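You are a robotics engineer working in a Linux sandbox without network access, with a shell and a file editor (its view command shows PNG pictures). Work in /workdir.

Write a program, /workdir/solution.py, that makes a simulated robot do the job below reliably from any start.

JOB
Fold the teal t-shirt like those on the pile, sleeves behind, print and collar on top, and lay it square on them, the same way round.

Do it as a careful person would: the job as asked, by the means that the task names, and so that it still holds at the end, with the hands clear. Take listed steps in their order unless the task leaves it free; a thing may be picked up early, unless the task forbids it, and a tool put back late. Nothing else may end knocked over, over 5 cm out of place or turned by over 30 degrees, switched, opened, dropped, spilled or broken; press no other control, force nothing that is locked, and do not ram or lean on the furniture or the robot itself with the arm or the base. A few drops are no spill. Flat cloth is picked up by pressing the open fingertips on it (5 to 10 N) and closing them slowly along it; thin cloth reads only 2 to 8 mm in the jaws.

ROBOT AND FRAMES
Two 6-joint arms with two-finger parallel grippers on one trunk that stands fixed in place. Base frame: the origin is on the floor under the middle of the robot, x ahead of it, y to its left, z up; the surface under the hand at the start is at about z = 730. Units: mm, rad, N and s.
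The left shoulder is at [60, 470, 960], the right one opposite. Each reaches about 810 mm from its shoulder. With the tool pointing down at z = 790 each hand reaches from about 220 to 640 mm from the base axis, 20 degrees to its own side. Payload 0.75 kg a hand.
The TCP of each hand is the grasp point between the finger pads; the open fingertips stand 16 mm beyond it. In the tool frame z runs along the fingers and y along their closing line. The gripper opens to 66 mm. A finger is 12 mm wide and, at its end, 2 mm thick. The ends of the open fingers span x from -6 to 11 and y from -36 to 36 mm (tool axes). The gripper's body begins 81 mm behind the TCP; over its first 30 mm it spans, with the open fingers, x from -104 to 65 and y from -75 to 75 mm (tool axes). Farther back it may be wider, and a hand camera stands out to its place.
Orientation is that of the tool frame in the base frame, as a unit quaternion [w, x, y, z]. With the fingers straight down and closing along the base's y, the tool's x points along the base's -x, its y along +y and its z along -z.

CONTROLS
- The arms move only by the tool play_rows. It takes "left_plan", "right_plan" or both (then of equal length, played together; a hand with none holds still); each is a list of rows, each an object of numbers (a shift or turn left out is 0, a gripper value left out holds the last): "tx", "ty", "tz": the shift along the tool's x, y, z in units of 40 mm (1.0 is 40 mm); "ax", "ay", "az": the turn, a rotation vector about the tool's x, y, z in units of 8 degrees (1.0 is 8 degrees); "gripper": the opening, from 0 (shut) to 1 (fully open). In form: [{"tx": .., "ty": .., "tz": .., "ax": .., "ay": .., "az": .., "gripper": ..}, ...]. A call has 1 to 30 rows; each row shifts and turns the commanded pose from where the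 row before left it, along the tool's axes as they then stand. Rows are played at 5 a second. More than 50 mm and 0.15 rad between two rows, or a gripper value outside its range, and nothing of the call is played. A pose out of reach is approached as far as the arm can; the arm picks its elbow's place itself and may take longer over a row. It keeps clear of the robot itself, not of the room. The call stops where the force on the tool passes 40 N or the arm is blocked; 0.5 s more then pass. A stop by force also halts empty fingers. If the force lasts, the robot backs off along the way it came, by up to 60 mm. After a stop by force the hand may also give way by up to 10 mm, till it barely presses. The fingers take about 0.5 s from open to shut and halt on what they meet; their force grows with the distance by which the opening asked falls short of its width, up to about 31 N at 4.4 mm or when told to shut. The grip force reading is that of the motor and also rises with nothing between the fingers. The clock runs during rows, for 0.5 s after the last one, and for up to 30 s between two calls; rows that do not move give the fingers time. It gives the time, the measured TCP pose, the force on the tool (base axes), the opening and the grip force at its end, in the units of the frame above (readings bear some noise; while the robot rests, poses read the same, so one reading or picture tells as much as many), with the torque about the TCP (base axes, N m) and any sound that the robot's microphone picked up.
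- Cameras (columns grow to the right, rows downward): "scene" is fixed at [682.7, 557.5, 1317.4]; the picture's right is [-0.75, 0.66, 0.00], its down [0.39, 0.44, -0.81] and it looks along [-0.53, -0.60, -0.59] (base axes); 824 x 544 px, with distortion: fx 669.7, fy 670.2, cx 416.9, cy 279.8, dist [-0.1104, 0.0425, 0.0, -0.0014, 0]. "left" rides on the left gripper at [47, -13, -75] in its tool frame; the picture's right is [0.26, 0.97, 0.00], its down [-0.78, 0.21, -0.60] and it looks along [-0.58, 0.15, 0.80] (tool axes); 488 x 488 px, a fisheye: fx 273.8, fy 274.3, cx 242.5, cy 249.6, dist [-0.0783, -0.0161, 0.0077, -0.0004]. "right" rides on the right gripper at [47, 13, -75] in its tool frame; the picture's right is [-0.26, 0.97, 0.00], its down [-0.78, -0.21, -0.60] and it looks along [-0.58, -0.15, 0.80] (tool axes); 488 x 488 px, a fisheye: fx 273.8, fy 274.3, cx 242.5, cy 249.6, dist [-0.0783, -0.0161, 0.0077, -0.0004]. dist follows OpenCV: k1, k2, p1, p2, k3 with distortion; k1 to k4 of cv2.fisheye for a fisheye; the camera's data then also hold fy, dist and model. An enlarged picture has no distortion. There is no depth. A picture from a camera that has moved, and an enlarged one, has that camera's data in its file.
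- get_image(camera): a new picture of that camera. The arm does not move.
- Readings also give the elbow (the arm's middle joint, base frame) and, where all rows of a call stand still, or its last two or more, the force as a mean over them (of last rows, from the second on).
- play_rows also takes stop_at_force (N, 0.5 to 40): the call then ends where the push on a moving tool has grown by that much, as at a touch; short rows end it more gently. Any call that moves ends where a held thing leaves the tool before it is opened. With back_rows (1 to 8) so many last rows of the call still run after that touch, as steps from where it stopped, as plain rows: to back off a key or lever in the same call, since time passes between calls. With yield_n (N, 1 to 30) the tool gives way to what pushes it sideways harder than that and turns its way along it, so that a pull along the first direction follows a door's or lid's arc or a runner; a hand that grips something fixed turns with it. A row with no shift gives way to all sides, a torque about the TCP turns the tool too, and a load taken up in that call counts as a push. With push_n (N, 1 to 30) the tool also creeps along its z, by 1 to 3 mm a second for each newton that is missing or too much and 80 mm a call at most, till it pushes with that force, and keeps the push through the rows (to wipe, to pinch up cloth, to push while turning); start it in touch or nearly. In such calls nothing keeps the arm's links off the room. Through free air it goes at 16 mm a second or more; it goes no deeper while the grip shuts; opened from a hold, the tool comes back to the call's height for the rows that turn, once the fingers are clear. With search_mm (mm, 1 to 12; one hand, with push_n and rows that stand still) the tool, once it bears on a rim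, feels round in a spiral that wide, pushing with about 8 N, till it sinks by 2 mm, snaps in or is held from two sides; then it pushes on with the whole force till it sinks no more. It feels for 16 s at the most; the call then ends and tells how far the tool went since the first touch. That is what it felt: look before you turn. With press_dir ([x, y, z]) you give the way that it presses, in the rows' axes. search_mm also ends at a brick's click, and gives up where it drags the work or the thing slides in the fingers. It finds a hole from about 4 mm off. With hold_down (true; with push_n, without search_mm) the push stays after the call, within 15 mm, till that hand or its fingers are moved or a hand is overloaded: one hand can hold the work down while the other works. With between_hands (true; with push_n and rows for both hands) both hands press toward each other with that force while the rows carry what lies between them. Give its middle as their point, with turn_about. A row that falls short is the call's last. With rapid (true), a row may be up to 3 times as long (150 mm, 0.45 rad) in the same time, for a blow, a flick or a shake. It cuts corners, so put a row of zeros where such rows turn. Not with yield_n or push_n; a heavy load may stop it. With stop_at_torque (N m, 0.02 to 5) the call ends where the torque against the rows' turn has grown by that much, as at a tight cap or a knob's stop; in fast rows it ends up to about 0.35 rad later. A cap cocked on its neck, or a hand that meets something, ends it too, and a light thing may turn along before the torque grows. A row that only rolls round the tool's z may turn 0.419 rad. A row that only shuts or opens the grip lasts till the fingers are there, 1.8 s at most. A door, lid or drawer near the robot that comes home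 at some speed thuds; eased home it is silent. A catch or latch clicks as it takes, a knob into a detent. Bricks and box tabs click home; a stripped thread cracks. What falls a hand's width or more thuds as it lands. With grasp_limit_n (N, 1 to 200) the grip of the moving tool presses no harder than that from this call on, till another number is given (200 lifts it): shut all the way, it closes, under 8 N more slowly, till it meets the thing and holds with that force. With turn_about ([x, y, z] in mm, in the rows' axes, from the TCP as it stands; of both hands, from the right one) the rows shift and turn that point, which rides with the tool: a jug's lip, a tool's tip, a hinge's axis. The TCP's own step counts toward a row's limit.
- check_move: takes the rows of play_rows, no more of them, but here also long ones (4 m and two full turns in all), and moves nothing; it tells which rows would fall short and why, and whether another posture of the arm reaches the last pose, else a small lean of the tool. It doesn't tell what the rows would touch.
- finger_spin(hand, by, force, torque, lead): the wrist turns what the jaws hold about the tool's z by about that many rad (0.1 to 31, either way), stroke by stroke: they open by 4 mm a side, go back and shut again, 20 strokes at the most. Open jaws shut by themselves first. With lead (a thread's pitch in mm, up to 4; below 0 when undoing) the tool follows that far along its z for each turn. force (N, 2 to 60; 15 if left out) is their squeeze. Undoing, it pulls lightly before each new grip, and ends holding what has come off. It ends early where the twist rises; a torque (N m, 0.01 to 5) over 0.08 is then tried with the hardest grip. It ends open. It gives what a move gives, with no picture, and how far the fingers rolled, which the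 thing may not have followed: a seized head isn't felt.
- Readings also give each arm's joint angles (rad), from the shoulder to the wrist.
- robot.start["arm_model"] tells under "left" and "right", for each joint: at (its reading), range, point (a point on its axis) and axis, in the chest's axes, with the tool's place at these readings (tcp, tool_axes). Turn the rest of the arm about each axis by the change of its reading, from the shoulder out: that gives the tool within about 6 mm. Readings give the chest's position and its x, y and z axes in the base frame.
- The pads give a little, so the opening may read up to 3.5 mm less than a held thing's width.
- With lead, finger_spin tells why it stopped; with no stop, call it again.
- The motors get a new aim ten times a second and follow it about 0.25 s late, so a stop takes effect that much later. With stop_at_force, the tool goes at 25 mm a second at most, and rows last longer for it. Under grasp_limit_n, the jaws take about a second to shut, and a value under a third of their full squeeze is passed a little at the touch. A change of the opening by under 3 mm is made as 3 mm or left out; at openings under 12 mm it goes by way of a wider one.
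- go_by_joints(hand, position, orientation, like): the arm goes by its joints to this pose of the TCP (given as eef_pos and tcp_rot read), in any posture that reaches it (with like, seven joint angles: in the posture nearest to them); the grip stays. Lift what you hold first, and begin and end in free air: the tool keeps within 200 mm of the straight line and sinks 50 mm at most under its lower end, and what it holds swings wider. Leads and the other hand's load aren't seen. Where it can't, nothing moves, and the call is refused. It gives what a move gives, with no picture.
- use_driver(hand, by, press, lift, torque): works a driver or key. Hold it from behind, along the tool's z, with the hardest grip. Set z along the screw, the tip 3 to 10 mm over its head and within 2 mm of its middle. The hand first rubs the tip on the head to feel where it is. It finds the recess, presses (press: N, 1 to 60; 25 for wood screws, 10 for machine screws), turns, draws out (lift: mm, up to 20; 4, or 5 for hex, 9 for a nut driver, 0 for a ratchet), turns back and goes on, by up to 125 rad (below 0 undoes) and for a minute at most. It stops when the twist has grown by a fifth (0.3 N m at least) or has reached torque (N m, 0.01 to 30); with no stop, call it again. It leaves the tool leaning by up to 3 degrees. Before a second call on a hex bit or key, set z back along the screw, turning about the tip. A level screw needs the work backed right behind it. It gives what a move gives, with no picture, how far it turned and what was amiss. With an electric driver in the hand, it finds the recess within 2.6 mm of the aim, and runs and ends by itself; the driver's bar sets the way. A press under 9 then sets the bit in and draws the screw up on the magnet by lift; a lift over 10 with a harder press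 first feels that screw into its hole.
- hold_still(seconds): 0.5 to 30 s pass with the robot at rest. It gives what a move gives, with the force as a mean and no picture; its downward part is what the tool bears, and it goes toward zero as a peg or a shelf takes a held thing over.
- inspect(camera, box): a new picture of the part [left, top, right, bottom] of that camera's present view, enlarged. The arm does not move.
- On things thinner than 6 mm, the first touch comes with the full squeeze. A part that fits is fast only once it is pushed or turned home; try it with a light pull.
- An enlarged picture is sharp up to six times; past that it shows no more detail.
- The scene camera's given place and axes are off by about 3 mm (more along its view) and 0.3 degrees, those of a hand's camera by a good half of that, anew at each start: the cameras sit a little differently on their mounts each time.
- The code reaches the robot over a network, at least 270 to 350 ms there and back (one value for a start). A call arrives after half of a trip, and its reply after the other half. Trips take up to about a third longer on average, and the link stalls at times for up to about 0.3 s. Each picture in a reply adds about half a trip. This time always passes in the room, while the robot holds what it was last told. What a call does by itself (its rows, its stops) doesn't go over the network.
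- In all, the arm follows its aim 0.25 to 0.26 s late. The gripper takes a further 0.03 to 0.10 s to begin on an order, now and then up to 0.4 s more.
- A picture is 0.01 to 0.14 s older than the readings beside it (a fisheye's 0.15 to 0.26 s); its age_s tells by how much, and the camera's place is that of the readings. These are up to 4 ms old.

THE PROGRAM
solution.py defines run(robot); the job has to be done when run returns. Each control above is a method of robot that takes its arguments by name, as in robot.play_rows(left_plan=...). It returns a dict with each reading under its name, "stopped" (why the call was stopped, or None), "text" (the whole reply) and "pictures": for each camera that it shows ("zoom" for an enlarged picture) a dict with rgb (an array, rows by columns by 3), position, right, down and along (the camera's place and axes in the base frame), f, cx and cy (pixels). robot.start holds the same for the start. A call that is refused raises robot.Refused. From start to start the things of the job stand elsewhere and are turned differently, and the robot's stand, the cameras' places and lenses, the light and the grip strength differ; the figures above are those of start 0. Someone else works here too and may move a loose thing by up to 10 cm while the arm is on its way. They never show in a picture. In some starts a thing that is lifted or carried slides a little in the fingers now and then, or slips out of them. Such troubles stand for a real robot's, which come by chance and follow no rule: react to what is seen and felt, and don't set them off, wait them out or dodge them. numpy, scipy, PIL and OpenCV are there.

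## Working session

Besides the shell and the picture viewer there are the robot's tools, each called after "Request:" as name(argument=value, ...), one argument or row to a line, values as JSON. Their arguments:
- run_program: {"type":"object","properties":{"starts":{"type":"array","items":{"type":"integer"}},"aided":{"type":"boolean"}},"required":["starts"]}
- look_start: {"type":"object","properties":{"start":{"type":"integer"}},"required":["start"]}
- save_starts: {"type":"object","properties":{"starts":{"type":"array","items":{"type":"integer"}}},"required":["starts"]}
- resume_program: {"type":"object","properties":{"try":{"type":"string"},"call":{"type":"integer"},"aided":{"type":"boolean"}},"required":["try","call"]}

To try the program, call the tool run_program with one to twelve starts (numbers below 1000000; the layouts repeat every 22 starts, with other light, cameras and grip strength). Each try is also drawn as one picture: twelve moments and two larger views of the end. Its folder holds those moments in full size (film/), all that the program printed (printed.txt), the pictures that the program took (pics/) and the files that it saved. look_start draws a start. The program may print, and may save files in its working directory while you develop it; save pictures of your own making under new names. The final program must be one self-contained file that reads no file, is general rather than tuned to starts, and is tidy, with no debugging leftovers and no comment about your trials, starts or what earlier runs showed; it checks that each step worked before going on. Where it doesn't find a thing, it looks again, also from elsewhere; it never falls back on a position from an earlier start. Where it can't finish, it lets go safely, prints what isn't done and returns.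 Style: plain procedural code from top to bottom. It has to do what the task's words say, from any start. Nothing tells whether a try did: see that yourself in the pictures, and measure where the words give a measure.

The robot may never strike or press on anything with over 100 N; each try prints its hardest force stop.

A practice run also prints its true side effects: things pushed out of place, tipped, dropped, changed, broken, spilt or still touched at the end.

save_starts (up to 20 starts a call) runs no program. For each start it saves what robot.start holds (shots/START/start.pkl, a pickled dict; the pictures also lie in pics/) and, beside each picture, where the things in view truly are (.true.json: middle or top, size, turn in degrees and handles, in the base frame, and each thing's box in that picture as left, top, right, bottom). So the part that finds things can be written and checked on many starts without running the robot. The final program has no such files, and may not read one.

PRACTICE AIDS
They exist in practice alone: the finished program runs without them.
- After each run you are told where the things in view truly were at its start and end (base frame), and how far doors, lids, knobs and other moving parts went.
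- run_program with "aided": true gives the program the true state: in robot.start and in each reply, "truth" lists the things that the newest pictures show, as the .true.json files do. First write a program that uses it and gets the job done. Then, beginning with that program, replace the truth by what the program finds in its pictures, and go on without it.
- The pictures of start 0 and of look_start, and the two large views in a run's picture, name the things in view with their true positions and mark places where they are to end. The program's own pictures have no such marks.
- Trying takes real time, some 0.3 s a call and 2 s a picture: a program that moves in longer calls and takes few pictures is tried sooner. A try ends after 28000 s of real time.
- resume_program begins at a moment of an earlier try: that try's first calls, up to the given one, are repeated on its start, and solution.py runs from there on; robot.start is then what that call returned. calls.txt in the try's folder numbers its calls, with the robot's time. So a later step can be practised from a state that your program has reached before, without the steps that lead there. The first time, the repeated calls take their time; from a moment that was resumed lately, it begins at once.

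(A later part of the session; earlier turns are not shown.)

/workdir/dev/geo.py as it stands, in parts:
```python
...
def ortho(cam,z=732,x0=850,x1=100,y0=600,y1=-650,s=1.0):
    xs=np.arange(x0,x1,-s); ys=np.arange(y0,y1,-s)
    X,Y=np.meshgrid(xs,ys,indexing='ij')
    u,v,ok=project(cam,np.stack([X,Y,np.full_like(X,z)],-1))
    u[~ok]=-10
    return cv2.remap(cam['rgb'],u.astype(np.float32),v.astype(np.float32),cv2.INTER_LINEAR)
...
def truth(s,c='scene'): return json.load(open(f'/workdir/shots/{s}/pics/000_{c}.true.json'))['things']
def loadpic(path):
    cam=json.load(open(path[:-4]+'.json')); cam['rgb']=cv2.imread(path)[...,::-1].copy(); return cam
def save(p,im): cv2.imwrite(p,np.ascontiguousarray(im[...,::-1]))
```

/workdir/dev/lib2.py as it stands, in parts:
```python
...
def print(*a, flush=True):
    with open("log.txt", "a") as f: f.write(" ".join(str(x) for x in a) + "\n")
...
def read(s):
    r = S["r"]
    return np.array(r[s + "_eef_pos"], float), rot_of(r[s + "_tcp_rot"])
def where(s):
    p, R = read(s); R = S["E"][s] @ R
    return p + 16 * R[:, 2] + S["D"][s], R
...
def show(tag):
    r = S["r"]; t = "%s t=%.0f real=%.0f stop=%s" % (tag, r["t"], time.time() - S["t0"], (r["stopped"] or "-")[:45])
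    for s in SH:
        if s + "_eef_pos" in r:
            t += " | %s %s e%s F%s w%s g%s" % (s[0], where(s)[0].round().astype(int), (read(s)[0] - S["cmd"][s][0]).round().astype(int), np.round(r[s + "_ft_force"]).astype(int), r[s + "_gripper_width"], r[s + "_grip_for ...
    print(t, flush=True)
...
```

```bash
mkdir -p /workdir/src && cd /workdir/src && cat > a_base.py <<'EOF'
import re

import cv2
import numpy as np
from scipy.ndimage import map_coordinates
from scipy.optimize import least_squares, minimize
from scipy.spatial.transform import Rotation

# ---------------------------------------------------------------- the robot and the garment

LEFT, RIGHT = "left", "right"
HANDS = (LEFT, RIGHT)
SIDE = {LEFT: 1, RIGHT: -1}
SHOULDER = {LEFT: np.array([60., 470., 960.]), RIGHT: np.array([60., -470., 960.])}
UP = np.array([0., 0., 1.])
TABLE = 730.
PILE_TOP = TABLE + 42

# A frame is (x, y, yaw in degrees). Its origin is the middle of the folded front panel,
# a runs toward the collar and b to the left of that.
HEM, FOLD, COLLAR = -344., -112., 104.
BODY, PANEL = 167., 92.
HALF_OUTLINE = [(HEM, BODY), (-83, BODY), (-95, 204), (-5, 259), (59, 157), (93, 68), (COLLAR, 52), (94, 34), (90.5, 15)]
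LEAVES = [[(-67, 1), (-64, 29), (-45, 42), (-46, 18)], [(-44, 1), (-41, 22), (-22, 35), (-24, 14)],
          [(-22, 2), (-19, 19), (0, 29), (-2, 12)], [(0, 2), (4, 15), (22, 23), (20, 9)]]

state = {}


class Trouble(Exception):
    """A step did not work and cannot be made good."""


def heading(deg):
    return np.array([np.cos(np.radians(deg)), np.sin(np.radians(deg)), 0.])


def wrap(deg):
    return (deg + 180) % 360 - 180


def at(frame, a, b, z=TABLE):
    return np.array([frame[0], frame[1], z]) + a * heading(frame[2]) + b * heading(frame[2] + 90)


def within(frame, point):
    """The a and b of a point."""
    d = np.array([point[0] - frame[0], point[1] - frame[1], 0.])
    return d @ heading(frame[2]), d @ heading(frame[2] + 90)


def turn(vector):
    return Rotation.from_rotvec(vector).as_matrix()


def turn_between(first, second):
    return Rotation.from_matrix(first.T @ second).as_rotvec()


def down(yaw):
    """Fingers straight down, closing across the direction yaw, the camera behind them."""
    return turn(np.radians(yaw) * UP) @ np.diag([-1., 1., -1.])


def lean(axes, toward, deg):
    """Swings the fingertips toward a direction."""
    return turn(np.radians(deg) * heading(toward - 90)) @ axes

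EOF
cat > b_see.py <<'EOF'

# ---------------------------------------------------------------- seeing

PIXEL = 2.
CORNER = np.array([40., -660.])
GRID = np.stack(np.meshgrid(np.arange(CORNER[0], 880, PIXEL), np.arange(CORNER[1], 660, PIXEL), indexing="ij"), -1)
OWN = np.stack(np.meshgrid(*[np.arange(-420, 421, PIXEL)] * 2, indexing="ij"), -1)


def depth_in(polygons):
    """How far each point of OWN lies inside the polygons (below 0 outside)."""
    mask = np.zeros((1681, 1681), np.uint8)
    for polygon in polygons:
        cv2.fillPoly(mask, [np.round((np.array(polygon)[:, ::-1] + 420) * 2).astype(np.int32)], 1)
    inside, outside = (cv2.distanceTransform(m, cv2.DIST_L2, 5) for m in (mask, 1 - mask))
    return (inside - outside)[::4, ::4] / 2


def mirrored(points):
    return [(a, -b) for a, b in reversed(points)]


IN_SHIRT = depth_in([HALF_OUTLINE + mirrored(HALF_OUTLINE)])
IN_PRINT = depth_in(LEAVES + [mirrored(leaf) for leaf in LEAVES])

# Patterns weigh where cloth (above 0) and where print or table (below 0) should show.
FLAT_SHIRT = np.clip(IN_SHIRT / 3, -1, 1) * (np.abs(IN_SHIRT) < 25)
PRINT = np.clip(-IN_PRINT, -1.6, 1) * (IN_PRINT > -9) * (np.abs(OWN[..., 1]) > 3)
SHOULDERS = FLAT_SHIRT * (OWN[..., 0] > 40) * (np.abs(OWN[..., 1]) < 150)
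FLANKS = FLAT_SHIRT * (OWN[..., 0] > -220) * (OWN[..., 0] < -110)


def project(camera, points):
    """The pixels at which a camera sees points; those that it cannot see fall off the picture."""
    x, y, z = np.moveaxis((points - camera["position"]) @ np.array([camera[k] for k in ("right", "down", "along")]).T, -1, 0)
    k = camera["dist"]
    r = np.hypot(x, y) + 1e-9
    angle = np.arctan2(r, z)
    if camera["model"] == "fisheye":
        seen = angle < 1.1
        scale = angle * np.polyval([*k[::-1], 1], angle ** 2) / r
        u, v = x * scale, y * scale
    else:
        seen = angle < 0.8
        x, y = x / np.maximum(z, 1), y / np.maximum(z, 1)
        rr = x * x + y * y
        scale = np.polyval([k[4], k[1], k[0], 1], rr)
        u = x * scale + 2 * k[2] * x * y + k[3] * (rr + 2 * x * x)
        v = y * scale + 2 * k[3] * x * y + k[2] * (rr + 2 * y * y)
    return np.where(seen, camera["f"] * u + camera["cx"], -9), camera["fy"] * v + camera["cy"]


def top_view(camera, z):
    """The plane at height z from above: 1 for teal, -1 for light things, 0 for dark or unseen ones."""
    red, green, blue = np.moveaxis(cv2.GaussianBlur(camera["rgb"].astype(np.float32), (0, 0), 0.8), -1, 0)
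    teal = (np.minimum(green, 1.4 * blue) - red) / (green + red + 12)
    cloth = np.median(green[teal > 0.2]) if (teal > 0.2).any() else 100
    dark = cv2.morphologyEx(np.uint8((teal < 0.12) & (red < 0.68 * cloth)), cv2.MORPH_OPEN, np.ones((4, 4)))
    picture = np.clip((teal - 0.13) / 0.07, -1, 1) * (1 - cv2.dilate(dark, np.ones((5, 5))))
    u, v = project(camera, np.dstack([GRID, np.full(GRID.shape[:2], z)]))
    return cv2.remap(np.float32(picture), np.float32(u), np.float32(v), cv2.INTER_LINEAR)


def sample(view, frame, own):
    """What a top view shows at points given by their a and b."""
    points = frame[:2] + own @ np.array([heading(frame[2]), heading(frame[2] + 90)])[:, :2]
    return map_coordinates(view, np.moveaxis((points - CORNER) / PIXEL, -1, 0), order=1)


def search(view, pattern, near, radius, swing):
    """The frame, within radius and swing of another, in which a pattern best fits a top view."""
    half = int(np.hypot(*OWN[pattern != 0].T).max() / PIXEL) + 1
    middle = OWN.shape[0] // 2
    padded = np.pad(view, half)
    far = np.linalg.norm(GRID - near[:2], axis=-1) > radius
    best = (-np.inf, near)
    for yaw in near[2] + np.arange(-swing, swing + 1, 5):
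        matrix = cv2.getRotationMatrix2D((middle, middle), yaw, 1) + [[0, 0, half - middle]] * 2
        score = cv2.matchTemplate(padded, cv2.warpAffine(np.float32(pattern), matrix, (2 * half + 1,) * 2), cv2.TM_CCORR)
        score[far] = -np.inf
        cell = np.unravel_index(score.argmax(), score.shape)
        if score[cell] > best[0]:
            best = (score[cell], np.array([*GRID[cell], yaw]))
    return best[1]


def refine(view, pattern, frame):
    """Returns the nearest best fit, the share of the pattern that shows and how well that agrees."""
    own, weight = OWN[pattern != 0], pattern[pattern != 0]
    frame = minimize(lambda f: -sample(view, f, own) @ weight, frame, method="Nelder-Mead",
                     options=dict(initial_simplex=frame + 3 * np.eye(4, 3), xatol=0.1, fatol=1)).x
    shown = sample(view, frame, own)
    seen = np.abs(shown) @ np.abs(weight) + 1e-6
    return frame, seen / np.abs(weight).sum(), shown @ weight / seen


def rim_rays(camera):
    """Rays from a camera to where cloth borders on the table."""
    view = top_view(camera, TABLE + 3)
    cloth = np.uint8(view > 0)
    rim = (cloth > cv2.erode(cloth, np.ones((3, 3)))) & (cv2.erode(view, np.ones((5, 5))) < -0.6)
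    rim &= cv2.dilate(view, np.ones((5, 5))) > 0.6
    rim &= cv2.dilate(cv2.erode(np.uint8(view == 0), np.ones((2, 2))), np.ones((7, 7))) == 0
    points = np.c_[GRID[rim], np.full(rim.sum(), TABLE + 3)]
    rays = points - camera["position"]
    return rays[rays[:, 2] < -0.35 * np.linalg.norm(rays, axis=1)]


def rim_misfit(camera, rays, frame, error):
    """How far those rays miss the flat shirt's outline, if the camera is off by error (a shift and a turn)."""
    eye = camera["position"] + error[:3]
    rays = rays @ turn(error[3:]).T
    rays = rays * ((TABLE + 3 - eye[2]) / np.minimum(rays[:, 2], -1))[:, None]
    own = ((eye + rays)[:, :2] - frame[:2]) @ np.array([heading(frame[2]), heading(frame[2] + 90)])[:, :2].T
    miss = map_coordinates(IN_SHIRT, (own.T + 420) / PIXEL, order=1, mode="nearest") - PIXEL / 2
    return miss / (np.linalg.norm(rays, axis=1) / camera["f"] + 0.7)


def fit_cameras(cameras, frame):
    """Fits the flat shirt's frame and each camera's error together; also returns each camera's misfit."""
    rays = {}
    for name, camera in cameras.items():
        found = rim_rays(camera)
        rays[name] = found[np.abs(rim_misfit(camera, found, frame, np.zeros(6))) < (8 if name == "scene" else 35)]
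    spread = np.array([[3] * 3 + [0.005] * 3 if name == "scene" else [6] * 3 + [0.08] * 3 for name in cameras])

    def misfits(x):
        errors = x[3:].reshape(-1, 6) * spread
        return [rim_misfit(cameras[name], rays[name], frame + x[:3], error) for name, error in zip(cameras, errors)]

    x = np.zeros(3 + spread.size)
    for scale in (5, 1.5, 0.5):
        def residuals(x):
            miss = 0.3 * np.concatenate(misfits(x)) / scale
            return np.r_[scale * np.sign(miss) * np.sqrt(np.log1p(miss ** 2)), x[3:]]
        x = least_squares(residuals, x, max_nfev=40).x
    quality = [np.median(np.abs(miss)) if len(miss) > 150 else np.inf for miss in misfits(x)]
    return frame + x[:3], dict(zip(cameras, x[3:].reshape(-1, 6) * spread)), dict(zip(cameras, quality))

EOF
cat > ../dev/tv.py <<'EOF'
import sys,glob,os,time,json,pickle
exec(open('/workdir/src/a_base.py').read()+open('/workdir/src/b_see.py').read())
import geo
np.set_printoptions(precision=1,suppress=True,linewidth=200)
def cam(p):
    c=geo.loadpic(p); c['position']=np.array(c['position']); return c
def tf(s):
    t=[a for a in geo.truth(s) if a['name']=='teal t-shirt'][0]
    c=np.array(t['own_corners'])[:,:2]; o=(c[0]+c[1])/2; u=np.array(t['neck'][:2])-o; y=np.degrees(np.arctan2(u[1],u[0]))
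    return np.r_[o+344*heading(y)[:2],y]
def tp(s):
    for c in ('scene','right','left'):
        t=[a for a in geo.truth(s,c) if a['name'].startswith('folded')]
        if t:
            t=max(t,key=lambda a:a['centre'][2]); return np.r_[t['centre'][:2],t['yaw']+90]
def showview(v): return np.uint8(np.dstack([v[::-1,::-1]*127+128]*3))
EOF
cd ../dev && cat > t2.py <<'EOF'
from tv import *
ims=[]
for d in sorted(glob.glob('../runs/01[345]_start*')):
    s=int(d.split('start')[1])
    cams={'scene':cam(d+'/pics/000_scene.png'),'left':cam(d+'/pics/003_left.png'),'right':cam(d+'/pics/004_right.png')}
    t0=time.time()
    V={n:top_view(c,733) for n,c in cams.items()}
    F=search(sum(V.values()),FLAT_SHIRT,np.array([550,100,0.]),500,45); t1=time.time()
    G,E,Q=fit_cameras(cams,F)
    print(d[8:],F-tf(s),G-tf(s),*['%s %s %s %.2f |'%(n[0],E[n][:3],np.degrees(E[n][3:]),Q[n]) for n in ('left','right')],'%.2f %.1f %.1f'%(Q['scene'],t1-t0,time.time()-t1))
    if len(ims)<9: ims+=[showview(v) for v in V.values()]
geo.save('../pics/m.png',cv2.resize(np.vstack([np.hstack(ims[i:i+3]) for i in (0,3,6)]),None,fx=.7,fy=.7,interpolation=cv2.INTER_AREA))
EOF
python3 t2.py
```

```text
013_start0 [-0.6 -4.1  0.2] [-0.6 -4.1 -0.3] l [-0.8 -1.   2.5] [ 0.4 -3.3 -1.1] 0.46 | r [-1.7 -8.8 -0.2] [-3.  -2.   5.4] 0.48 | 0.83 0.3 0.3
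013_start10 [-3.3  1.4  2. ] [-3.2  1.4  0.3] l [-0.5  4.   4.5] [ 4.2 -0.  -3.2] 0.44 | r [-2.4  0.1  3.8] [ 0.2 -0.3 -1.7] 0.45 | 0.71 0.3 0.6
013_start11 [ 3.7 -4.4 -1.5] [ 3.7 -4.4 -0.4] l [11.   2.9  2.8] [ 0.5  2.  -0.4] 0.44 | r [ 0.9 -5.4  0.4] [-0.4 -0.4  0.5] 0.39 | 0.66 0.3 0.5
013_start13 [ 4.4 -6.3 -1.8] [ 4.4 -6.2 -1. ] l [ 1.  -2.7 -6.9] [ 1.6 -6.7 -7.3] 0.44 | r [-0.7 -2.4 -0.9] [-0.6 -1.3  0.3] 0.45 | 0.68 0.3 0.5
013_start17 [ 1.4 10.5  1. ] [ 1.4 10.4  0.9] l [ 4.7 13.6  5.8] [0.2 2.8 1.3] 0.39 | r [ 4.3  2.8 -0.8] [-0.6 -1.2 -0.8] 0.40 | 0.68 0.4 0.8
013_start18 [ 8.6 -2.8 -1.4] [ 8.4 -2.7 -0.6] l [ 9.  -1.   0.6] [ 4.5 -2.7 -1.3] 0.47 | r [ 2.  -5.   2.1] [ 0.5  1.5 -2. ] 0.43 | 0.76 0.4 0.6
013_start4 [-0.2  0.5  1.5] [-0.2  0.4  0.6] l [0.1 2.5 2.7] [1.6 0.5 0.4] 0.38 | r [-0.3 -1.5  1.7] [ 0.5 -0.1  0.2] 0.41 | 0.77 0.3 0.6
013_start9 [-4.6 -1.3 -2.5] [-4.2 -1.2 -0.4] l [-1.7  1.3  0.5] [-2.3 -0.3  2.9] 0.41 | r [-8.1  1.5  2.7] [ 0.  -2.4 -1.3] 0.45 | 0.60 0.3 0.7
014_start0 [-0.6 -4.1  0.2] [-0.5 -4.1 -0.3] l [-2.9 -0.3  2.1] [ 0.3 -3.5 -1.1] 0.46 | r [-1.7 -9.2 -0.1] [-2.9 -2.   5.4] 0.49 | 0.85 0.3 0.4
014_start11 [ 3.7 -4.4 -1.5] [ 3.8 -4.3 -0.4] l [11.8  2.6  3.2] [ 0.5  2.1 -0.4] 0.41 | r [ 1.4 -6.1  0.4] [-0.3 -0.3  0.6] 0.39 | 0.64 0.3 0.6
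014_start13 [ 4.4 -6.3 -1.8] [ 4.2 -6.3 -1.1] l [ 0.9 -2.6 -6.7] [ 1.7 -6.7 -7.3] 0.43 | r [-0.1 -2.6 -0.6] [-0.6 -1.1  0.2] 0.47 | 0.70 0.3 0.5
014_start14 [ 3.  -5.1  1.2] [ 3.  -5.1  0.1] l [2.2 1.8 3.8] [ 0.8  0.2 -2.3] 0.59 | r [-0.4 -8.8 -2.8] [-0.5 -1.6  3.7] 0.42 | 0.50 0.3 0.5
014_start18 [ 8.6 -2.8 -1.4] [ 8.5 -2.8 -0.8] l [10.  -0.2  0.9] [ 4.4 -2.6 -1.5] 0.45 | r [ 1.5 -4.6  2. ] [ 0.5  1.5 -2.1] 0.43 | 0.77 0.3 0.5
014_start19 [-0.2 -4.6 -1.7] [-0.2 -4.4 -1. ] l [ 3.4 -1.8  0.5] [ 1.8 -2.  -2.3] 0.45 | r [-2.1 -7.9  6.8] [ 1.1  1.7 -0.2] 0.44 | 0.57 0.3 0.6
014_start4 [-0.2  0.5  1.5] [-0.1  0.4  0.6] l [0.3 2.4 2.8] [1.7 0.5 0.4] 0.39 | r [-0.6 -1.3  1.6] [ 0.4 -0.2  0.1] 0.42 | 0.74 0.3 0.6
014_start7 [6.6 2.8 1.4] [6.2 2.8 0. ] l [ 0.8 -4.4  1.7] [-1.6 -1.6  6.7] 0.49 | r [ 9.7 -4.9 -0.1] [0.6 1.8 0.6] 0.51 | 0.91 0.3 0.5
015_start0 [-0.6 -4.1  0.2] [-0.5 -4.  -0.2] l [-1.5 -0.   2. ] [ 0.2 -3.3 -1. ] 0.47 | r [-1.6 -8.7  0.1] [-3.  -2.   5.5] 0.50 | 0.85 0.3 0.3
015_start12 [ 6.9 -3.3 -3.1] [ 6.6 -3.3 -0.5] l [7.  0.6 2.7] [-0.8  1.3 -0.7] 0.50 | r [ 0.1 -1.6 -0.3] [-2.2 -1.7  1.1] 0.42 | 0.50 0.4 0.5
015_start14 [ 3.  -5.1  1.2] [ 3.  -5.1  0.3] l [3.7 2.4 3.9] [ 0.7  0.3 -2.1] 0.50 | r [-0.5 -9.2 -3.3] [-0.5 -1.7  3.9] 0.42 | 0.48 0.3 0.6
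015_start16 [-2.7  0.6 -0.6] [-2.5  0.6 -0.5] l [-2.   1.4  1.4] [-0.8 -2.3  0.6] 0.47 | r [-1.5 -4.5  1.9] [ 1.1 -0.1  2.3] 0.44 | 0.92 0.3 0.3
015_start18 [ 6.6 -2.8 -1.4] [ 6.5 -2.6 -0.5] l [ 6.6 -1.1  0.4] [ 4.5 -2.6 -1.2] 0.48 | r [ 0.7 -5.1  2.4] [ 0.4  1.5 -1.9] 0.43 | 0.72 0.3 0.6
015_start2 [-3.4 -1.4 -1.6] [-3.4 -1.5 -1. ] l [-0.3  2.6 -0.3] [-1.4  0.   2. ] 0.44 | r [-4.6 -2.7 -0.1] [0.8 0.9 1.2] 0.43 | 0.66 0.3 0.4
015_start7 [6.6 2.8 1.4] [6.2 2.8 0. ] l [ 1.2 -4.5  1.8] [-1.6 -1.6  6.7] 0.50 | r [11.7 -6.1 -0.1] [0.8 2.1 0.6] 0.53 | 0.94 0.3 0.4
015_start8 [-0.6  0.3  1.9] [-0.6  0.3  0.4] l [-0.5  5.3  6.7] [1.  1.2 1. ] 0.40 | r [ 2.4 -3.5  4.3] [ 2.1  2.1 -2.5] 0.48 | 0.64 0.3 0.7
```

View /workdir/pics/m.png

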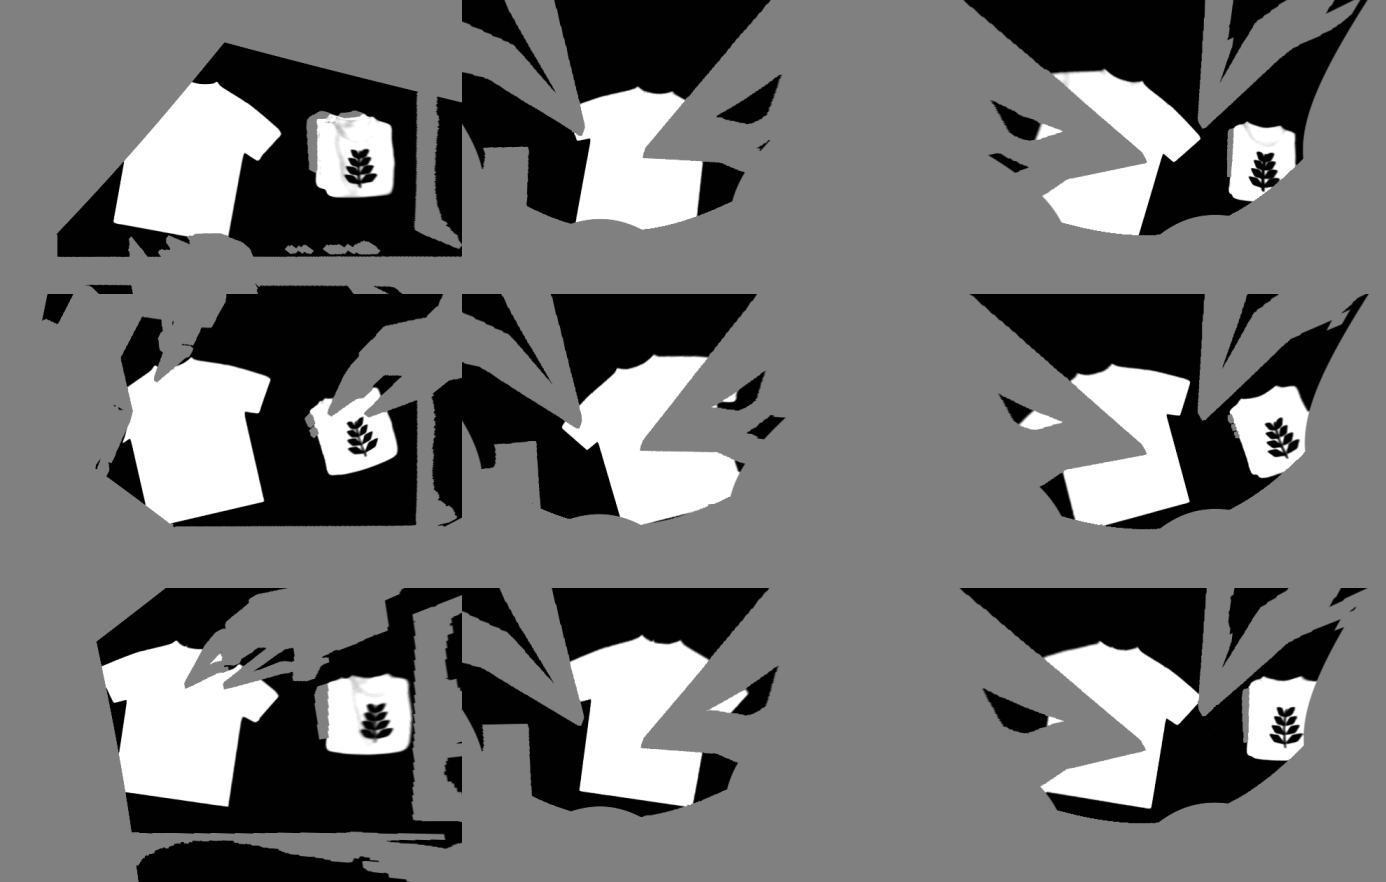

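```bash
cd /workdir/dev && sed -i 's|return (inside - outside)\[::4, ::4\] / 2|return np.float64(inside - outside)[::4, ::4] / 2|' ../src/b_see.py && python3 t2.py | sort -t_ -k2 | awk '!s[substr($1,5)]++'; grep -h ^cal ../runs/014_start{0,11,13}/log.txt
```

```text
015_start0 [-0.6 -4.1  0.2] [-2.1 -4.2 -0.4] l [-6.  -2.   3.3] [ 0.6 -3.6 -1.2] 0.44 | r [-2.1 -9.6 -0.4] [-2.8 -1.8  5.3] 0.47 | 0.80 0.3 0.2
013_start10 [-3.3  1.4  2. ] [ 1.6 -2.5 -0.2] l [3.8 2.6 3.4] [ 4.1 -0.3 -3.7] 0.45 | r [-0.7 -1.4  3.6] [ 0.1 -0.4 -2.3] 0.45 | 0.50 0.3 0.2
014_start11 [ 3.7 -4.4 -1.5] [-0.7 -2.1 -0.2] l [8.1 4.  3.8] [ 0.6  2.3 -0.2] 0.40 | r [-0.3 -5.7  1.1] [-0.2 -0.   0.8] 0.36 | 0.58 0.3 0.2
015_start12 [ 6.9 -3.3 -3.1] [0.4 1.8 0. ] l [3.1 6.3 2.2] [-1.2  1.6 -0.3] 0.39 | r [-4.4  1.2 -0.9] [-2.1 -1.8  1.6] 0.43 | 0.45 0.3 0.2
014_start13 [ 4.4 -6.3 -1.8] [ 4.2 -1.6 -0.3] l [ 1.9 -1.4 -6.7] [ 1.8 -6.5 -6.3] 0.43 | r [-0.1 -0.5 -2.1] [-0.6 -1.6  1. ] 0.44 | 0.62 0.3 0.2
014_start14 [ 3.  -5.1  1.2] [ 2.2 -3.5 -0.3] l [5.7 7.3 3.4] [ 0.5  0.6 -2.6] 0.46 | r [-5.6 -5.5 -4.2] [-0.5 -1.9  3.3] 0.40 | 0.52 0.3 0.2
015_start16 [-2.7  0.6 -0.6] [ 9.8 -5.1 -0.6] l [ 7.6 -2.2  0.4] [-1.1 -2.7  0.4] 0.48 | r [ 6.3 -7.7  2.2] [ 0.6 -0.7  2.3] 0.44 | 0.63 0.3 0.2
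013_start17 [ 1.4 10.5  1. ] [-2.8 -1.2  0.2] l [3.2 5.2 6.7] [0.3 3.  0.6] 0.37 | r [-2.2 -5.4 -0.5] [-0.6 -1.2 -1.5] 0.39 | 0.54 0.3 0.2
015_start18 [ 6.6 -2.8 -1.4] [0.1 1.9 0.1] l [ 2.  -0.2  1.6] [ 4.7 -2.3 -0.6] 0.39 | r [-1.8 -3.7  2.7] [ 0.5  1.7 -1.3] 0.43 | 0.65 0.3 0.2
014_start19 [-0.2 -4.6 -1.7] [-1.3  1.8 -0.3] l [0.6 0.3 1.7] [ 2.1 -2.  -1.7] 0.44 | r [-1.  -4.8  6.4] [1.2 1.6 0.4] 0.43 | 0.49 0.3 0.2
015_start2 [-3.4 -1.4 -1.6] [-5.2  1.  -0.4] l [-0.8  4.3 -0.4] [-1.5  0.3  2.6] 0.42 | r [-8.7 -0.8 -3.3] [0.7 0.  1.7] 0.40 | 0.60 0.3 0.2
013_start4 [-0.2  0.5  1.5] [ 4.9 -1.7  0.2] l [6.5 2.6 2.9] [ 1.6  0.6 -0.1] 0.38 | r [ 2.9 -1.5  1.7] [ 0.5 -0.2 -0.3] 0.41 | 0.49 0.3 0.2
014_start7 [6.6 2.8 1.4] [-3.9  1.  -0.5] l [-6.  -5.6  2.6] [-1.4 -1.3  6.3] 0.44 | r [ 2.5 -7.9 -0.5] [1.1 2.4 0.2] 0.47 | 0.65 0.3 0.2
015_start8 [-0.6  0.3  1.9] [ 0.1 -1.  -0. ] l [0.5 6.5 6.3] [0.9 1.2 0.5] 0.40 | r [ 2.  -3.4  4.6] [ 2.1  2.2 -2.9] 0.47 | 0.58 0.3 0.2
013_start9 [-4.6 -1.3 -2.5] [ 2.1  1.6 -0.2] l [3.9 2.9 0.8] [-2.3 -0.3  3.1] 0.42 | r [-2.5  3.8  2.2] [ 0.  -2.6 -1.1] 0.44 | 0.53 0.3 0.3
cal left [ 0.6 -3.  -0.6] [2.4 0.6 0. ] 0.39 554
cal right [-2.8 -2.1  5.7] [ 0.3 -4.   0. ] 0.52 524
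cal left [1.2 1.3 0.2] [-0.3  1.7  0. ] 1.03 878
cal right [-0.1 -0.2  0.9] [-0.5 -3.   0. ] 0.39 650
cal left [ 1.7 -6.2 -5.9] [ 5.4 -2.3 -0. ] 0.43 555
cal right [-0.5 -1.1  1.3] [ 0.7 -0.6  0. ] 0.43 655
```

```bash
cd /workdir/dev && cat >> tv.py <<'EOF'
MOUNT={'left':([47,-13,-75],[[0.26,0.97,0],[-0.78,0.21,-0.6],[-0.58,0.15,0.8]]),'right':([47,13,-75],[[-0.26,0.97,0],[-0.78,-0.21,-0.6],[-0.58,-0.15,0.8]])}
def tcp_of(c,n):
    R=np.array([c['right'],c['down'],c['along']]).T@np.linalg.inv(np.array(MOUNT[n][1]).T)
    return c['position']-R@MOUNT[n][0]
def calib(d,fs=('000_scene','003_left','004_right')):
    cams={f[4:]:cam(d+'/pics/%s.png'%f) for f in fs}
    F=search(sum(top_view(c,733) for c in cams.values()),FLAT_SHIRT,np.array([550,100,0.]),500,45)
    G,E,Q=fit_cameras(cams,F); C={}
    for n in HANDS:
        c=cams[n]; p=tcp_of(c,n); R=turn(E[n][3:]); C[n]=(R,c['position']+E[n][:3]+R@(p-c['position'])-p)
    return C
def fix(f,C):
    c=cam(f); n=os.path.basename(f)[4:-4]
    if n in C:
        p=tcp_of(c,n); R,D=C[n]; c['position']=p+D+R@(c['position']-p)
        for k in ('right','down','along'): c[k]=R@c[k]
    return c
def looks(d):
    fs=sorted(glob.glob(d+'/pics/*.png')); nm=[os.path.basename(f)[4:-4] for f in fs]
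    return [fs[i:i+3] for i in range(3,len(fs)-2) if nm[i:i+3]==['left','right','scene'] and int(os.path.basename(fs[i+2])[:3])-int(os.path.basename(fs[i])[:3])==2]
EOF
cat > t3.py <<'EOF'
from tv import *
for d in sorted(glob.glob('../runs/015_start*')):
    s=int(d.split('start')[1]); C=calib(d); T=tp(s); o=d[8:]
    for f in ('007_scene','008_right'):
        v=top_view(fix(d+'/pics/%s.png'%f,C),772)
        F=search(v,PRINT,np.array([400,-300,0.]),400,60); F,seen,ag=refine(v,PRINT,F)
        o+=' %s %.1f %.2f %.2f |'%(np.array(within(T,F)),F[2]-T[2],seen,ag)
    print(o)
for d in sorted(glob.glob('../runs/014_start*')):
    s=int(d.split('start')[1])
    if s in(14,18): continue
    C=calib(d)
    for k,l in enumerate(looks(d)):
        o=d[8:]+' %d'%k
        for f in l:
            v=top_view(fix(f,C),(734,742,765)[k])
            F=search(v,PRINT,np.array([400,100,180.] if k<2 else [400,-40,0.]),150,45); F,seen,ag=refine(v,PRINT,F)
            o+=' %s %.2f %.2f'%(F,seen,ag)
            if k<2:
                G,seen,ag=refine(v,PRINT+0.3*SHOULDERS+(0.3*FLANKS if k==0 else 0),F); o+=' %s'%(G-F)
            o+=' |'
        print(o)
EOF
python3 t3.py
```

```text
015_start0 [0.1 4. ] -2.0 0.81 0.79 | [ 1.4 -4.6] -0.5 0.87 0.92 |
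015_start12 [-2.3  7.9] 0.0 0.79 0.95 | [1.9 5.1] 0.2 0.88 0.97 |
015_start14 [4.5 4.2] 0.5 0.62 0.88 | [-2.2 -1.3] 0.3 0.88 0.95 |
015_start16 [-1.8 13.7] 1.5 0.79 0.50 | [ 3.7 -6.9] 0.1 0.88 0.96 |
015_start18 [8.1 8.9] -0.4 0.84 0.92 | [-3.1 -4.1] 0.1 0.88 0.97 |
015_start2 [-10.9  17.2] -0.5 0.78 0.73 | [-0.6  0.1] -0.2 0.87 0.95 |
015_start7 [1.3 2.6] -0.0 0.83 0.89 | [-2.8 -4.8] -0.0 0.88 0.96 |
015_start8 [-7.   2.7] 0.5 0.82 0.68 | [-0.6 -2.7] 1.3 0.88 0.95 |
014_start0 0 [348. 126. 180.] 0.87 0.73 [0. 0. 0.] | [350.5 126.6 181.6] 0.84 0.82 [0.3 0.1 0.7] | [352. 126. 180.] 0.90 0.90 [ 0.5 -0.8  1.7] |
014_start0 1 [346.5 139.4 189.6] 0.85 0.64 [0.2 0.  0.1] | [346.9 141.6 187.1] 0.84 0.57 [ 0.8  1.6 -3.6] | [350.3 138.6 190.5] 0.85 0.63 [ 0.8  1.  -0.6] |
014_start0 2 [399.2 -13.8  21.7] 0.84 0.62 | [429.7 -38.6  -0.7] 0.88 0.52 | [414.7  -9.1  24.8] 0.83 0.57 |
014_start11 0 [352. 142. 180.] 0.86 0.81 [0. 0. 0.] | [349.4 142.6 173. ] 0.84 0.80 [ 0.  -1.2  3.7] | [354. 138. 180.] 0.87 0.68 [ 1.9 -0.3  0.2] |
014_start11 1 [346. 164. 180.] 0.87 0.94 [0. 0. 0.] | [342. 152. 180.] 0.89 0.92 [0. 0. 0.] | [346. 160. 180.] 0.87 0.89 [0. 0. 0.] |
014_start11 2 [448.4 -29.   -3.4] 0.83 0.85 | [448.6 -40.9  -4.9] 0.85 0.76 | [450. -20.   0.] 0.84 0.67 |
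014_start13 0 [346. 132. 180.] 0.88 0.89 [-0.5  0.1 -2.5] | [346. 136. 180.] 0.89 0.92 [0. 0. 0.] | [348. 138. 180.] 0.56 0.92 [0. 0. 0.] |
014_start13 1 [360.  153.8 180.2] 0.87 0.92 [ 0.   0.2 -0.2] | [359.5 154.4 181.7] 0.86 0.95 [ 0.2  0.  -0.2] | [361.5 160.4 181.9] 0.85 0.95 [0.  0.  0.4] |
014_start13 2 [407.8  -7.4  17.2] 0.86 0.86 | [415.  -31.2  13.2] 0.84 0.66 | [415.6 -19.   18.6] 0.71 0.85 |
014_start19 0 [330.2 128.5 181.5] 0.83 0.91 [ 0.3 -0.1  0. ] | [330. 138. 180.] 0.80 0.85 [ 0.9 -0.7  1.9] | [328. 132. 180.] 0.88 0.88 [0. 0. 0.] |
014_start19 1 [343.7 160.6 181.8] 0.86 0.73 [0.5 0.1 0.4] | [344. 158. 180.] 0.89 0.73 [-0.6 -0.2  2.1] | [338.7 165.1 182.9] 0.86 0.79 [ 0.3 -0.1 -0.1] |
014_start19 2 [452. -28.   0.] 0.87 0.59 | [452.1 -34.2  -0.2] 0.87 0.59 | [454.7 -27.  -34.2] 0.85 0.39 |
014_start4 0 [350. 138. 180.] 0.87 0.83 [ 0.2 -0.3 -1.6] | [354. 140. 180.] 0.88 0.92 [0. 0. 0.] | [350. 142. 180.] 0.91 0.94 [0. 0. 0.] |
014_start4 1 [366.7 153.6 182.7] 0.85 0.87 [ 0.1  0.2 -0.4] | [370. 152. 180.] 0.88 0.93 [0. 0. 0.] | [364. 158. 180.] 0.90 0.92 [-0.6 -0.8  2.5] |
014_start4 2 [453.3 -32.2  10.1] 0.88 0.56 | [434. -50.   0.] 0.88 0.44 | [449.5 -21.3  15.7] 0.86 0.49 |
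014_start7 0 [350. 140. 180.] 0.89 0.85 [0. 0. 0.] | [358. 144. 180.] 0.88 0.86 [0. 0. 0.] | [356. 136. 180.] 0.91 0.91 [0. 0. 0.] |
014_start7 1 [357.8 153.9 184.9] 0.85 0.89 [-0.1  0.4 -1.1] | [366. 158. 180.] 0.89 0.86 [0. 0. 0.] | [365.  149.9 183.8] 0.87 0.92 [ 0.1  0.1 -0.1] |
014_start7 2 [421.4 -24.1   4.2] 0.85 0.76 | [428. -36.   0.] 0.87 0.62 | [426.5 -32.    2.5] 0.85 0.70 |
```

```bash
cd /workdir/dev && python3 - <<'EOF'
import re
p='../src/b_see.py'; s=open(p).read()
s=s.replace("np.moveaxis((points - CORNER) / PIXEL, -1, 0), order=1)","np.moveaxis((points - CORNER) / PIXEL, -1, 0), float, order=2, prefilter=False)")
s=s.replace("initial_simplex=frame + 3 * np.eye(4, 3)","initial_simplex=frame - 1 + 4 * np.eye(4, 3)")
open(p,'w').write(s)
EOF
sed -i 's/,772)/,766)/' t3.py
cat >> t3.py <<'EOF'
ims=[]
for d in sorted(glob.glob('../runs/014_start*')):
    if int(d.split('start')[1]) in(14,18): continue
    C=calib(d); row=[]
    for k,l in enumerate(looks(d)[:2]):
        c=fix(l[1],C); z=(734,742)[k]; v=top_view(c,z)
        F=search(v,PRINT,np.array([400,100,180.]),150,45); F=refine(v,PRINT,F)[0]; G=refine(v,PRINT+0.5*SHOULDERS+(0.5*FLANKS if k==0 else 0),F)[0]
        im=geo.ortho(c,z,620,200,430,-130,1.5).copy()
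        for X,col in((F,(255,0,0)),(G,(255,255,0))):
            for poly in [HALF_OUTLINE+mirrored(HALF_OUTLINE),[(FOLD,167),(FOLD,-167)]]:
                P=np.array([at(X,a,b) for a,b in poly]); cv2.polylines(im,[np.int32(np.c_[430-P[:,1],620-P[:,0]]/1.5)],True,col,1)
        ims.append(im)
geo.save('../pics/m.png',np.vstack([np.hstack(ims[i:i+4]) for i in (0,4,8)]))
EOF
python3 t3.py
```

```text
015_start0 [-2.7 -5.7] -0.3 0.79 0.78 | [ 1.7 -4. ] -0.5 0.85 0.90 |
015_start12 [3.2 3.6] -0.1 0.78 0.94 | [0.7 5.8] 0.1 0.86 0.97 |
015_start14 [ 1.5 -7. ] 0.6 0.62 0.87 | [-2.5 -1.2] 0.2 0.86 0.95 |
015_start16 [-0.8  1. ] 1.4 0.79 0.48 | [ 2.4 -6.4] 0.0 0.86 0.95 |
015_start18 [4.8 2.5] -0.4 0.82 0.91 | [-3.7 -5. ] 0.2 0.85 0.96 |
015_start2 [-10.8   5. ] -0.6 0.77 0.71 | [-2.9  1. ] -0.1 0.86 0.96 |
015_start7 [-2.3 -4.1] -0.1 0.82 0.88 | [-3.6 -5.5] 0.0 0.86 0.95 |
015_start8 [ 1.9 -1.1] 0.6 0.81 0.66 | [ 0.7 -1.4] 1.2 0.85 0.93 |
014_start0 0 [347.8 124.8 180.7] 0.83 0.76 [ 0.2  0.  -0.4] | [350.5 126.8 181.7] 0.83 0.82 [0.1 0.  0.5] | [352.5 125.3 180.8] 0.84 0.93 [ 0.  -0.1  0.9] |
014_start0 1 [346.5 139.3 189.6] 0.84 0.65 [0.2 0.  0.2] | [346.8 141.6 187.5] 0.83 0.58 [ 1.   2.2 -4.2] | [350.2 138.7 190.3] 0.83 0.63 [ 0.9  0.6 -0.2] |
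014_start0 2 [399.1 -13.8  21.8] 0.83 0.62 | [428.8 -39.4  -2. ] 0.87 0.52 | [414.7  -9.2  24.9] 0.81 0.57 |
014_start11 0 [352.7 141.2 181.7] 0.80 0.85 [ 0.   0.3 -1.4] | [349.4 142.8 172.6] 0.82 0.81 [ 0.  -1.3  4. ] | [355.3 136.2 182.6] 0.82 0.71 [ 0.2  0.8 -2.2] |
014_start11 1 [345.6 164.4 179.2] 0.83 0.96 [ 0.4 -0.2  1.1] | [342.6 151.4 181.1] 0.84 0.94 [ 0.2  0.1 -0.4] | [346.3 160.6 179.7] 0.82 0.91 [ 0.4 -0.2  0.6] |
014_start11 2 [448.3 -29.1  -3.6] 0.82 0.86 | [448.6 -40.8  -4.6] 0.83 0.77 | [450.3 -21.   -3.9] 0.80 0.71 |
014_start13 0 [345.5 131.8 178.9] 0.83 0.92 [ 0.   0.1 -1.5] | [346.8 136.3 179.9] 0.84 0.94 [ 0.2 -0.1  0.5] | [347.3 137.9 179.3] 0.52 0.95 [ 0.1 -0.1  0.9] |
014_start13 1 [359.9 152.9 181.6] 0.83 0.94 [ 0.1  0.1 -0.8] | [359.5 154.4 181.8] 0.84 0.95 [ 0.3  0.  -0.4] | [361.5 160.4 182.3] 0.83 0.95 [ 0.1 -0.   0.2] |
014_start13 2 [407.8  -7.4  17.1] 0.84 0.87 | [415.  -31.2  13.1] 0.83 0.67 | [415.7 -19.   18.5] 0.69 0.86 |
014_start19 0 [330.5 128.4 181.6] 0.82 0.92 [ 0.1  0.1 -0.3] | [330.8 138.1 179.3] 0.76 0.87 [ 0.1 -0.8  2.4] | [328.  131.2 181.8] 0.83 0.91 [ 0.3  0.2 -0.9] |
014_start19 1 [343.8 160.7 182.4] 0.85 0.73 [0.2 0.  0. ] | [343.3 157.8 181.7] 0.84 0.75 [0.3 0.  0.3] | [338.5 165.1 182.3] 0.84 0.79 [ 0.4 -0.   0.3] |
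014_start19 2 [452.4 -27.6  -0.1] 0.82 0.60 | [452.6 -34.6  -1.2] 0.82 0.61 | [454.8 -26.9 -34.7] 0.85 0.39 |
014_start4 0 [350.  137.7 179.1] 0.83 0.86 [ 0.2  0.1 -0.7] | [353.9 140.  178.8] 0.83 0.94 [ 0.1 -0.1  1.1] | [349.8 142.5 179.4] 0.85 0.96 [ 0.1  0.1 -0. ] |
014_start4 1 [366.6 153.6 182.8] 0.83 0.88 [ 0.2  0.1 -0.6] | [370.1 151.  180.5] 0.84 0.95 [-0.  -0.1  0.4] | [363.7 157.2 182.3] 0.85 0.96 [-0.1 -0.  -0.2] |
014_start4 2 [453.3 -32.3  10.1] 0.87 0.56 | [433.8 -50.4   1.4] 0.84 0.45 | [449.5 -21.5  15.5] 0.85 0.50 |
014_start7 0 [349.8 139.2 180.5] 0.83 0.88 [-0.1  0.1 -0.8] | [358.4 144.  179.2] 0.83 0.89 [ 0.  -0.2  2.1] | [356.6 136.3 180. ] 0.85 0.94 [ 0.2 -0.2  1.4] |
014_start7 1 [357.9 154.1 185. ] 0.83 0.89 [-0.1  0.3 -1.3] | [365.3 157.2 179.8] 0.83 0.89 [ 0.  -0.1  1.1] | [365.  150.  183.5] 0.85 0.93 [ 0.1 -0.1  0.1] |
014_start7 2 [421.5 -24.2   4.1] 0.84 0.76 | [426.9 -36.8  -5.2] 0.83 0.66 | [426.5 -32.1   3. ] 0.83 0.70 |
```

View /workdir/pics/m.png

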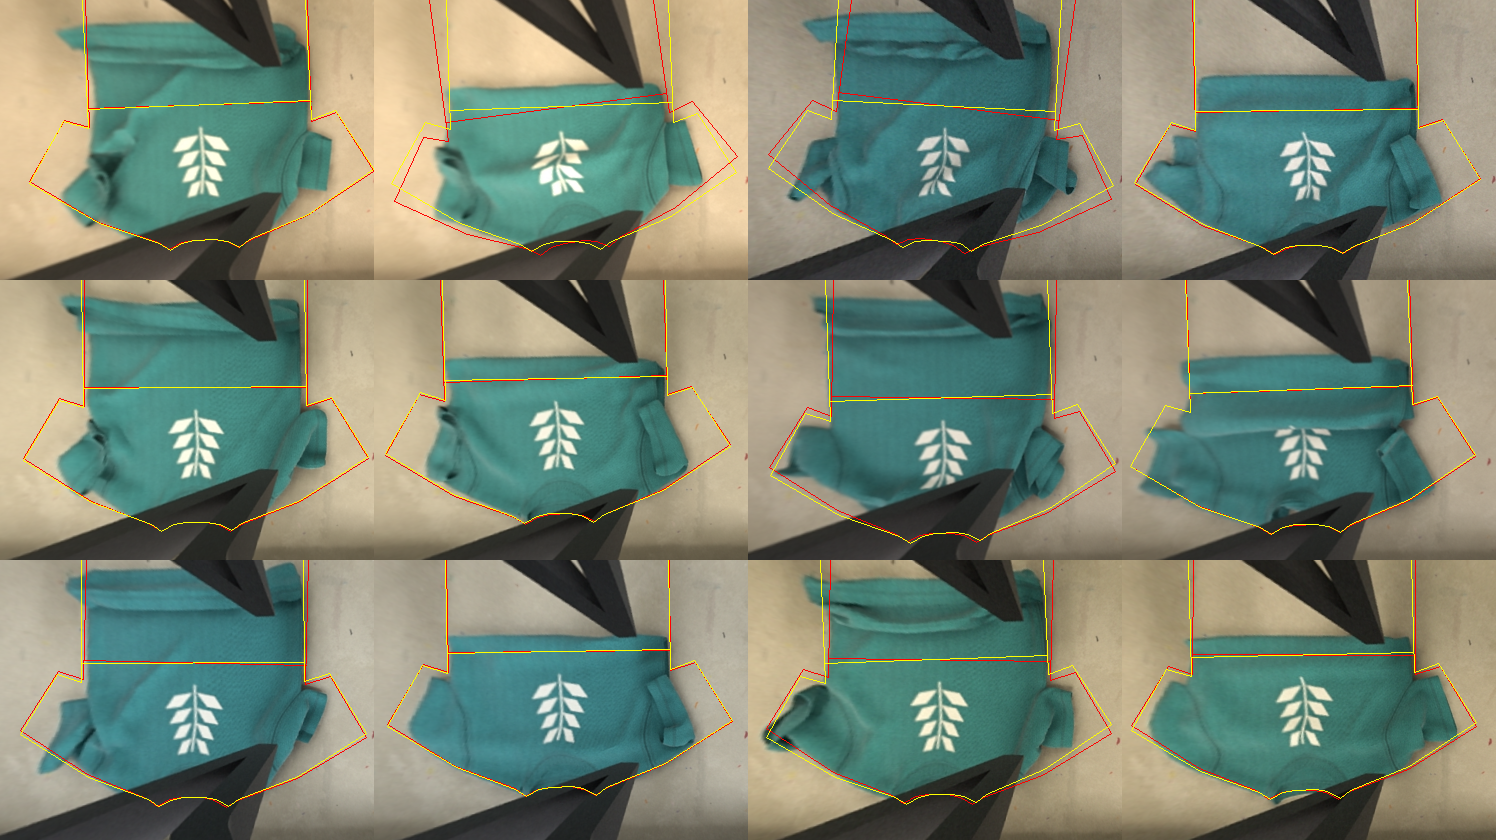

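```bash
cd /workdir/dev; BOX="(720,160,400,-240)" S=1.9 python3 stage.py 0l,0r,0s ../runs/014_start{14,18}; grep -E "hung|laid|flipped" ../runs/014_start{14,18}/log.txt | cut -c1-230
```

```text
../runs/014_start14/log.txt:hung t=43 real=255 stop=- | l [ 237  231 1181] e[-2  1  0] F[ -6   9 -14] w2.6 g6.3 | r [ 188  -43 1174] e[-2  4 -7] F[ 8 22 18] w3.8 g22.0
../runs/014_start14/log.txt:laid t=52 real=304 stop=- | l [648 156 753] e[ 4 -2  7] F[2 0 4] w2.6 g7.3 | r [ 594 -114  754] e[-1  3  8] F[4 4 4] w3.8 g21.9
../runs/014_start14/log.txt:flipped top 765.0 own [[579.0, -136.0, 736.0], [627.0, 166.0, 749.0], [364.0, 266.0, 731.0], [280.0, -154.0, 732.0]] neck [286.0, 93.0, 732.0] open 0.86
../runs/014_start18/log.txt:hung t=22 real=128 stop=- | l [ 238  233 1184] e[-2  3  2] F[ -6   8 -11] w3.3 g32.5 | r [ 189  -46 1173] e[-1  1 -8] F[ 1 -2 -7] w3.7 g25.9
../runs/014_start18/log.txt:laid t=31 real=196 stop=- | l [644 155 749] e[ 0 -4  3] F[ 5 -3  4] w3.0 g32.6 | r [ 595 -112  753] e[0 7 7] F[5 5 4] w3.7 g25.5
../runs/014_start18/log.txt:flipped top 768.0 own [[583.0, -136.0, 737.0], [632.0, 173.0, 740.0], [355.0, 279.0, 756.0], [289.0, -110.0, 736.0]] neck [247.0, 84.0, 732.0] open 0.85
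```

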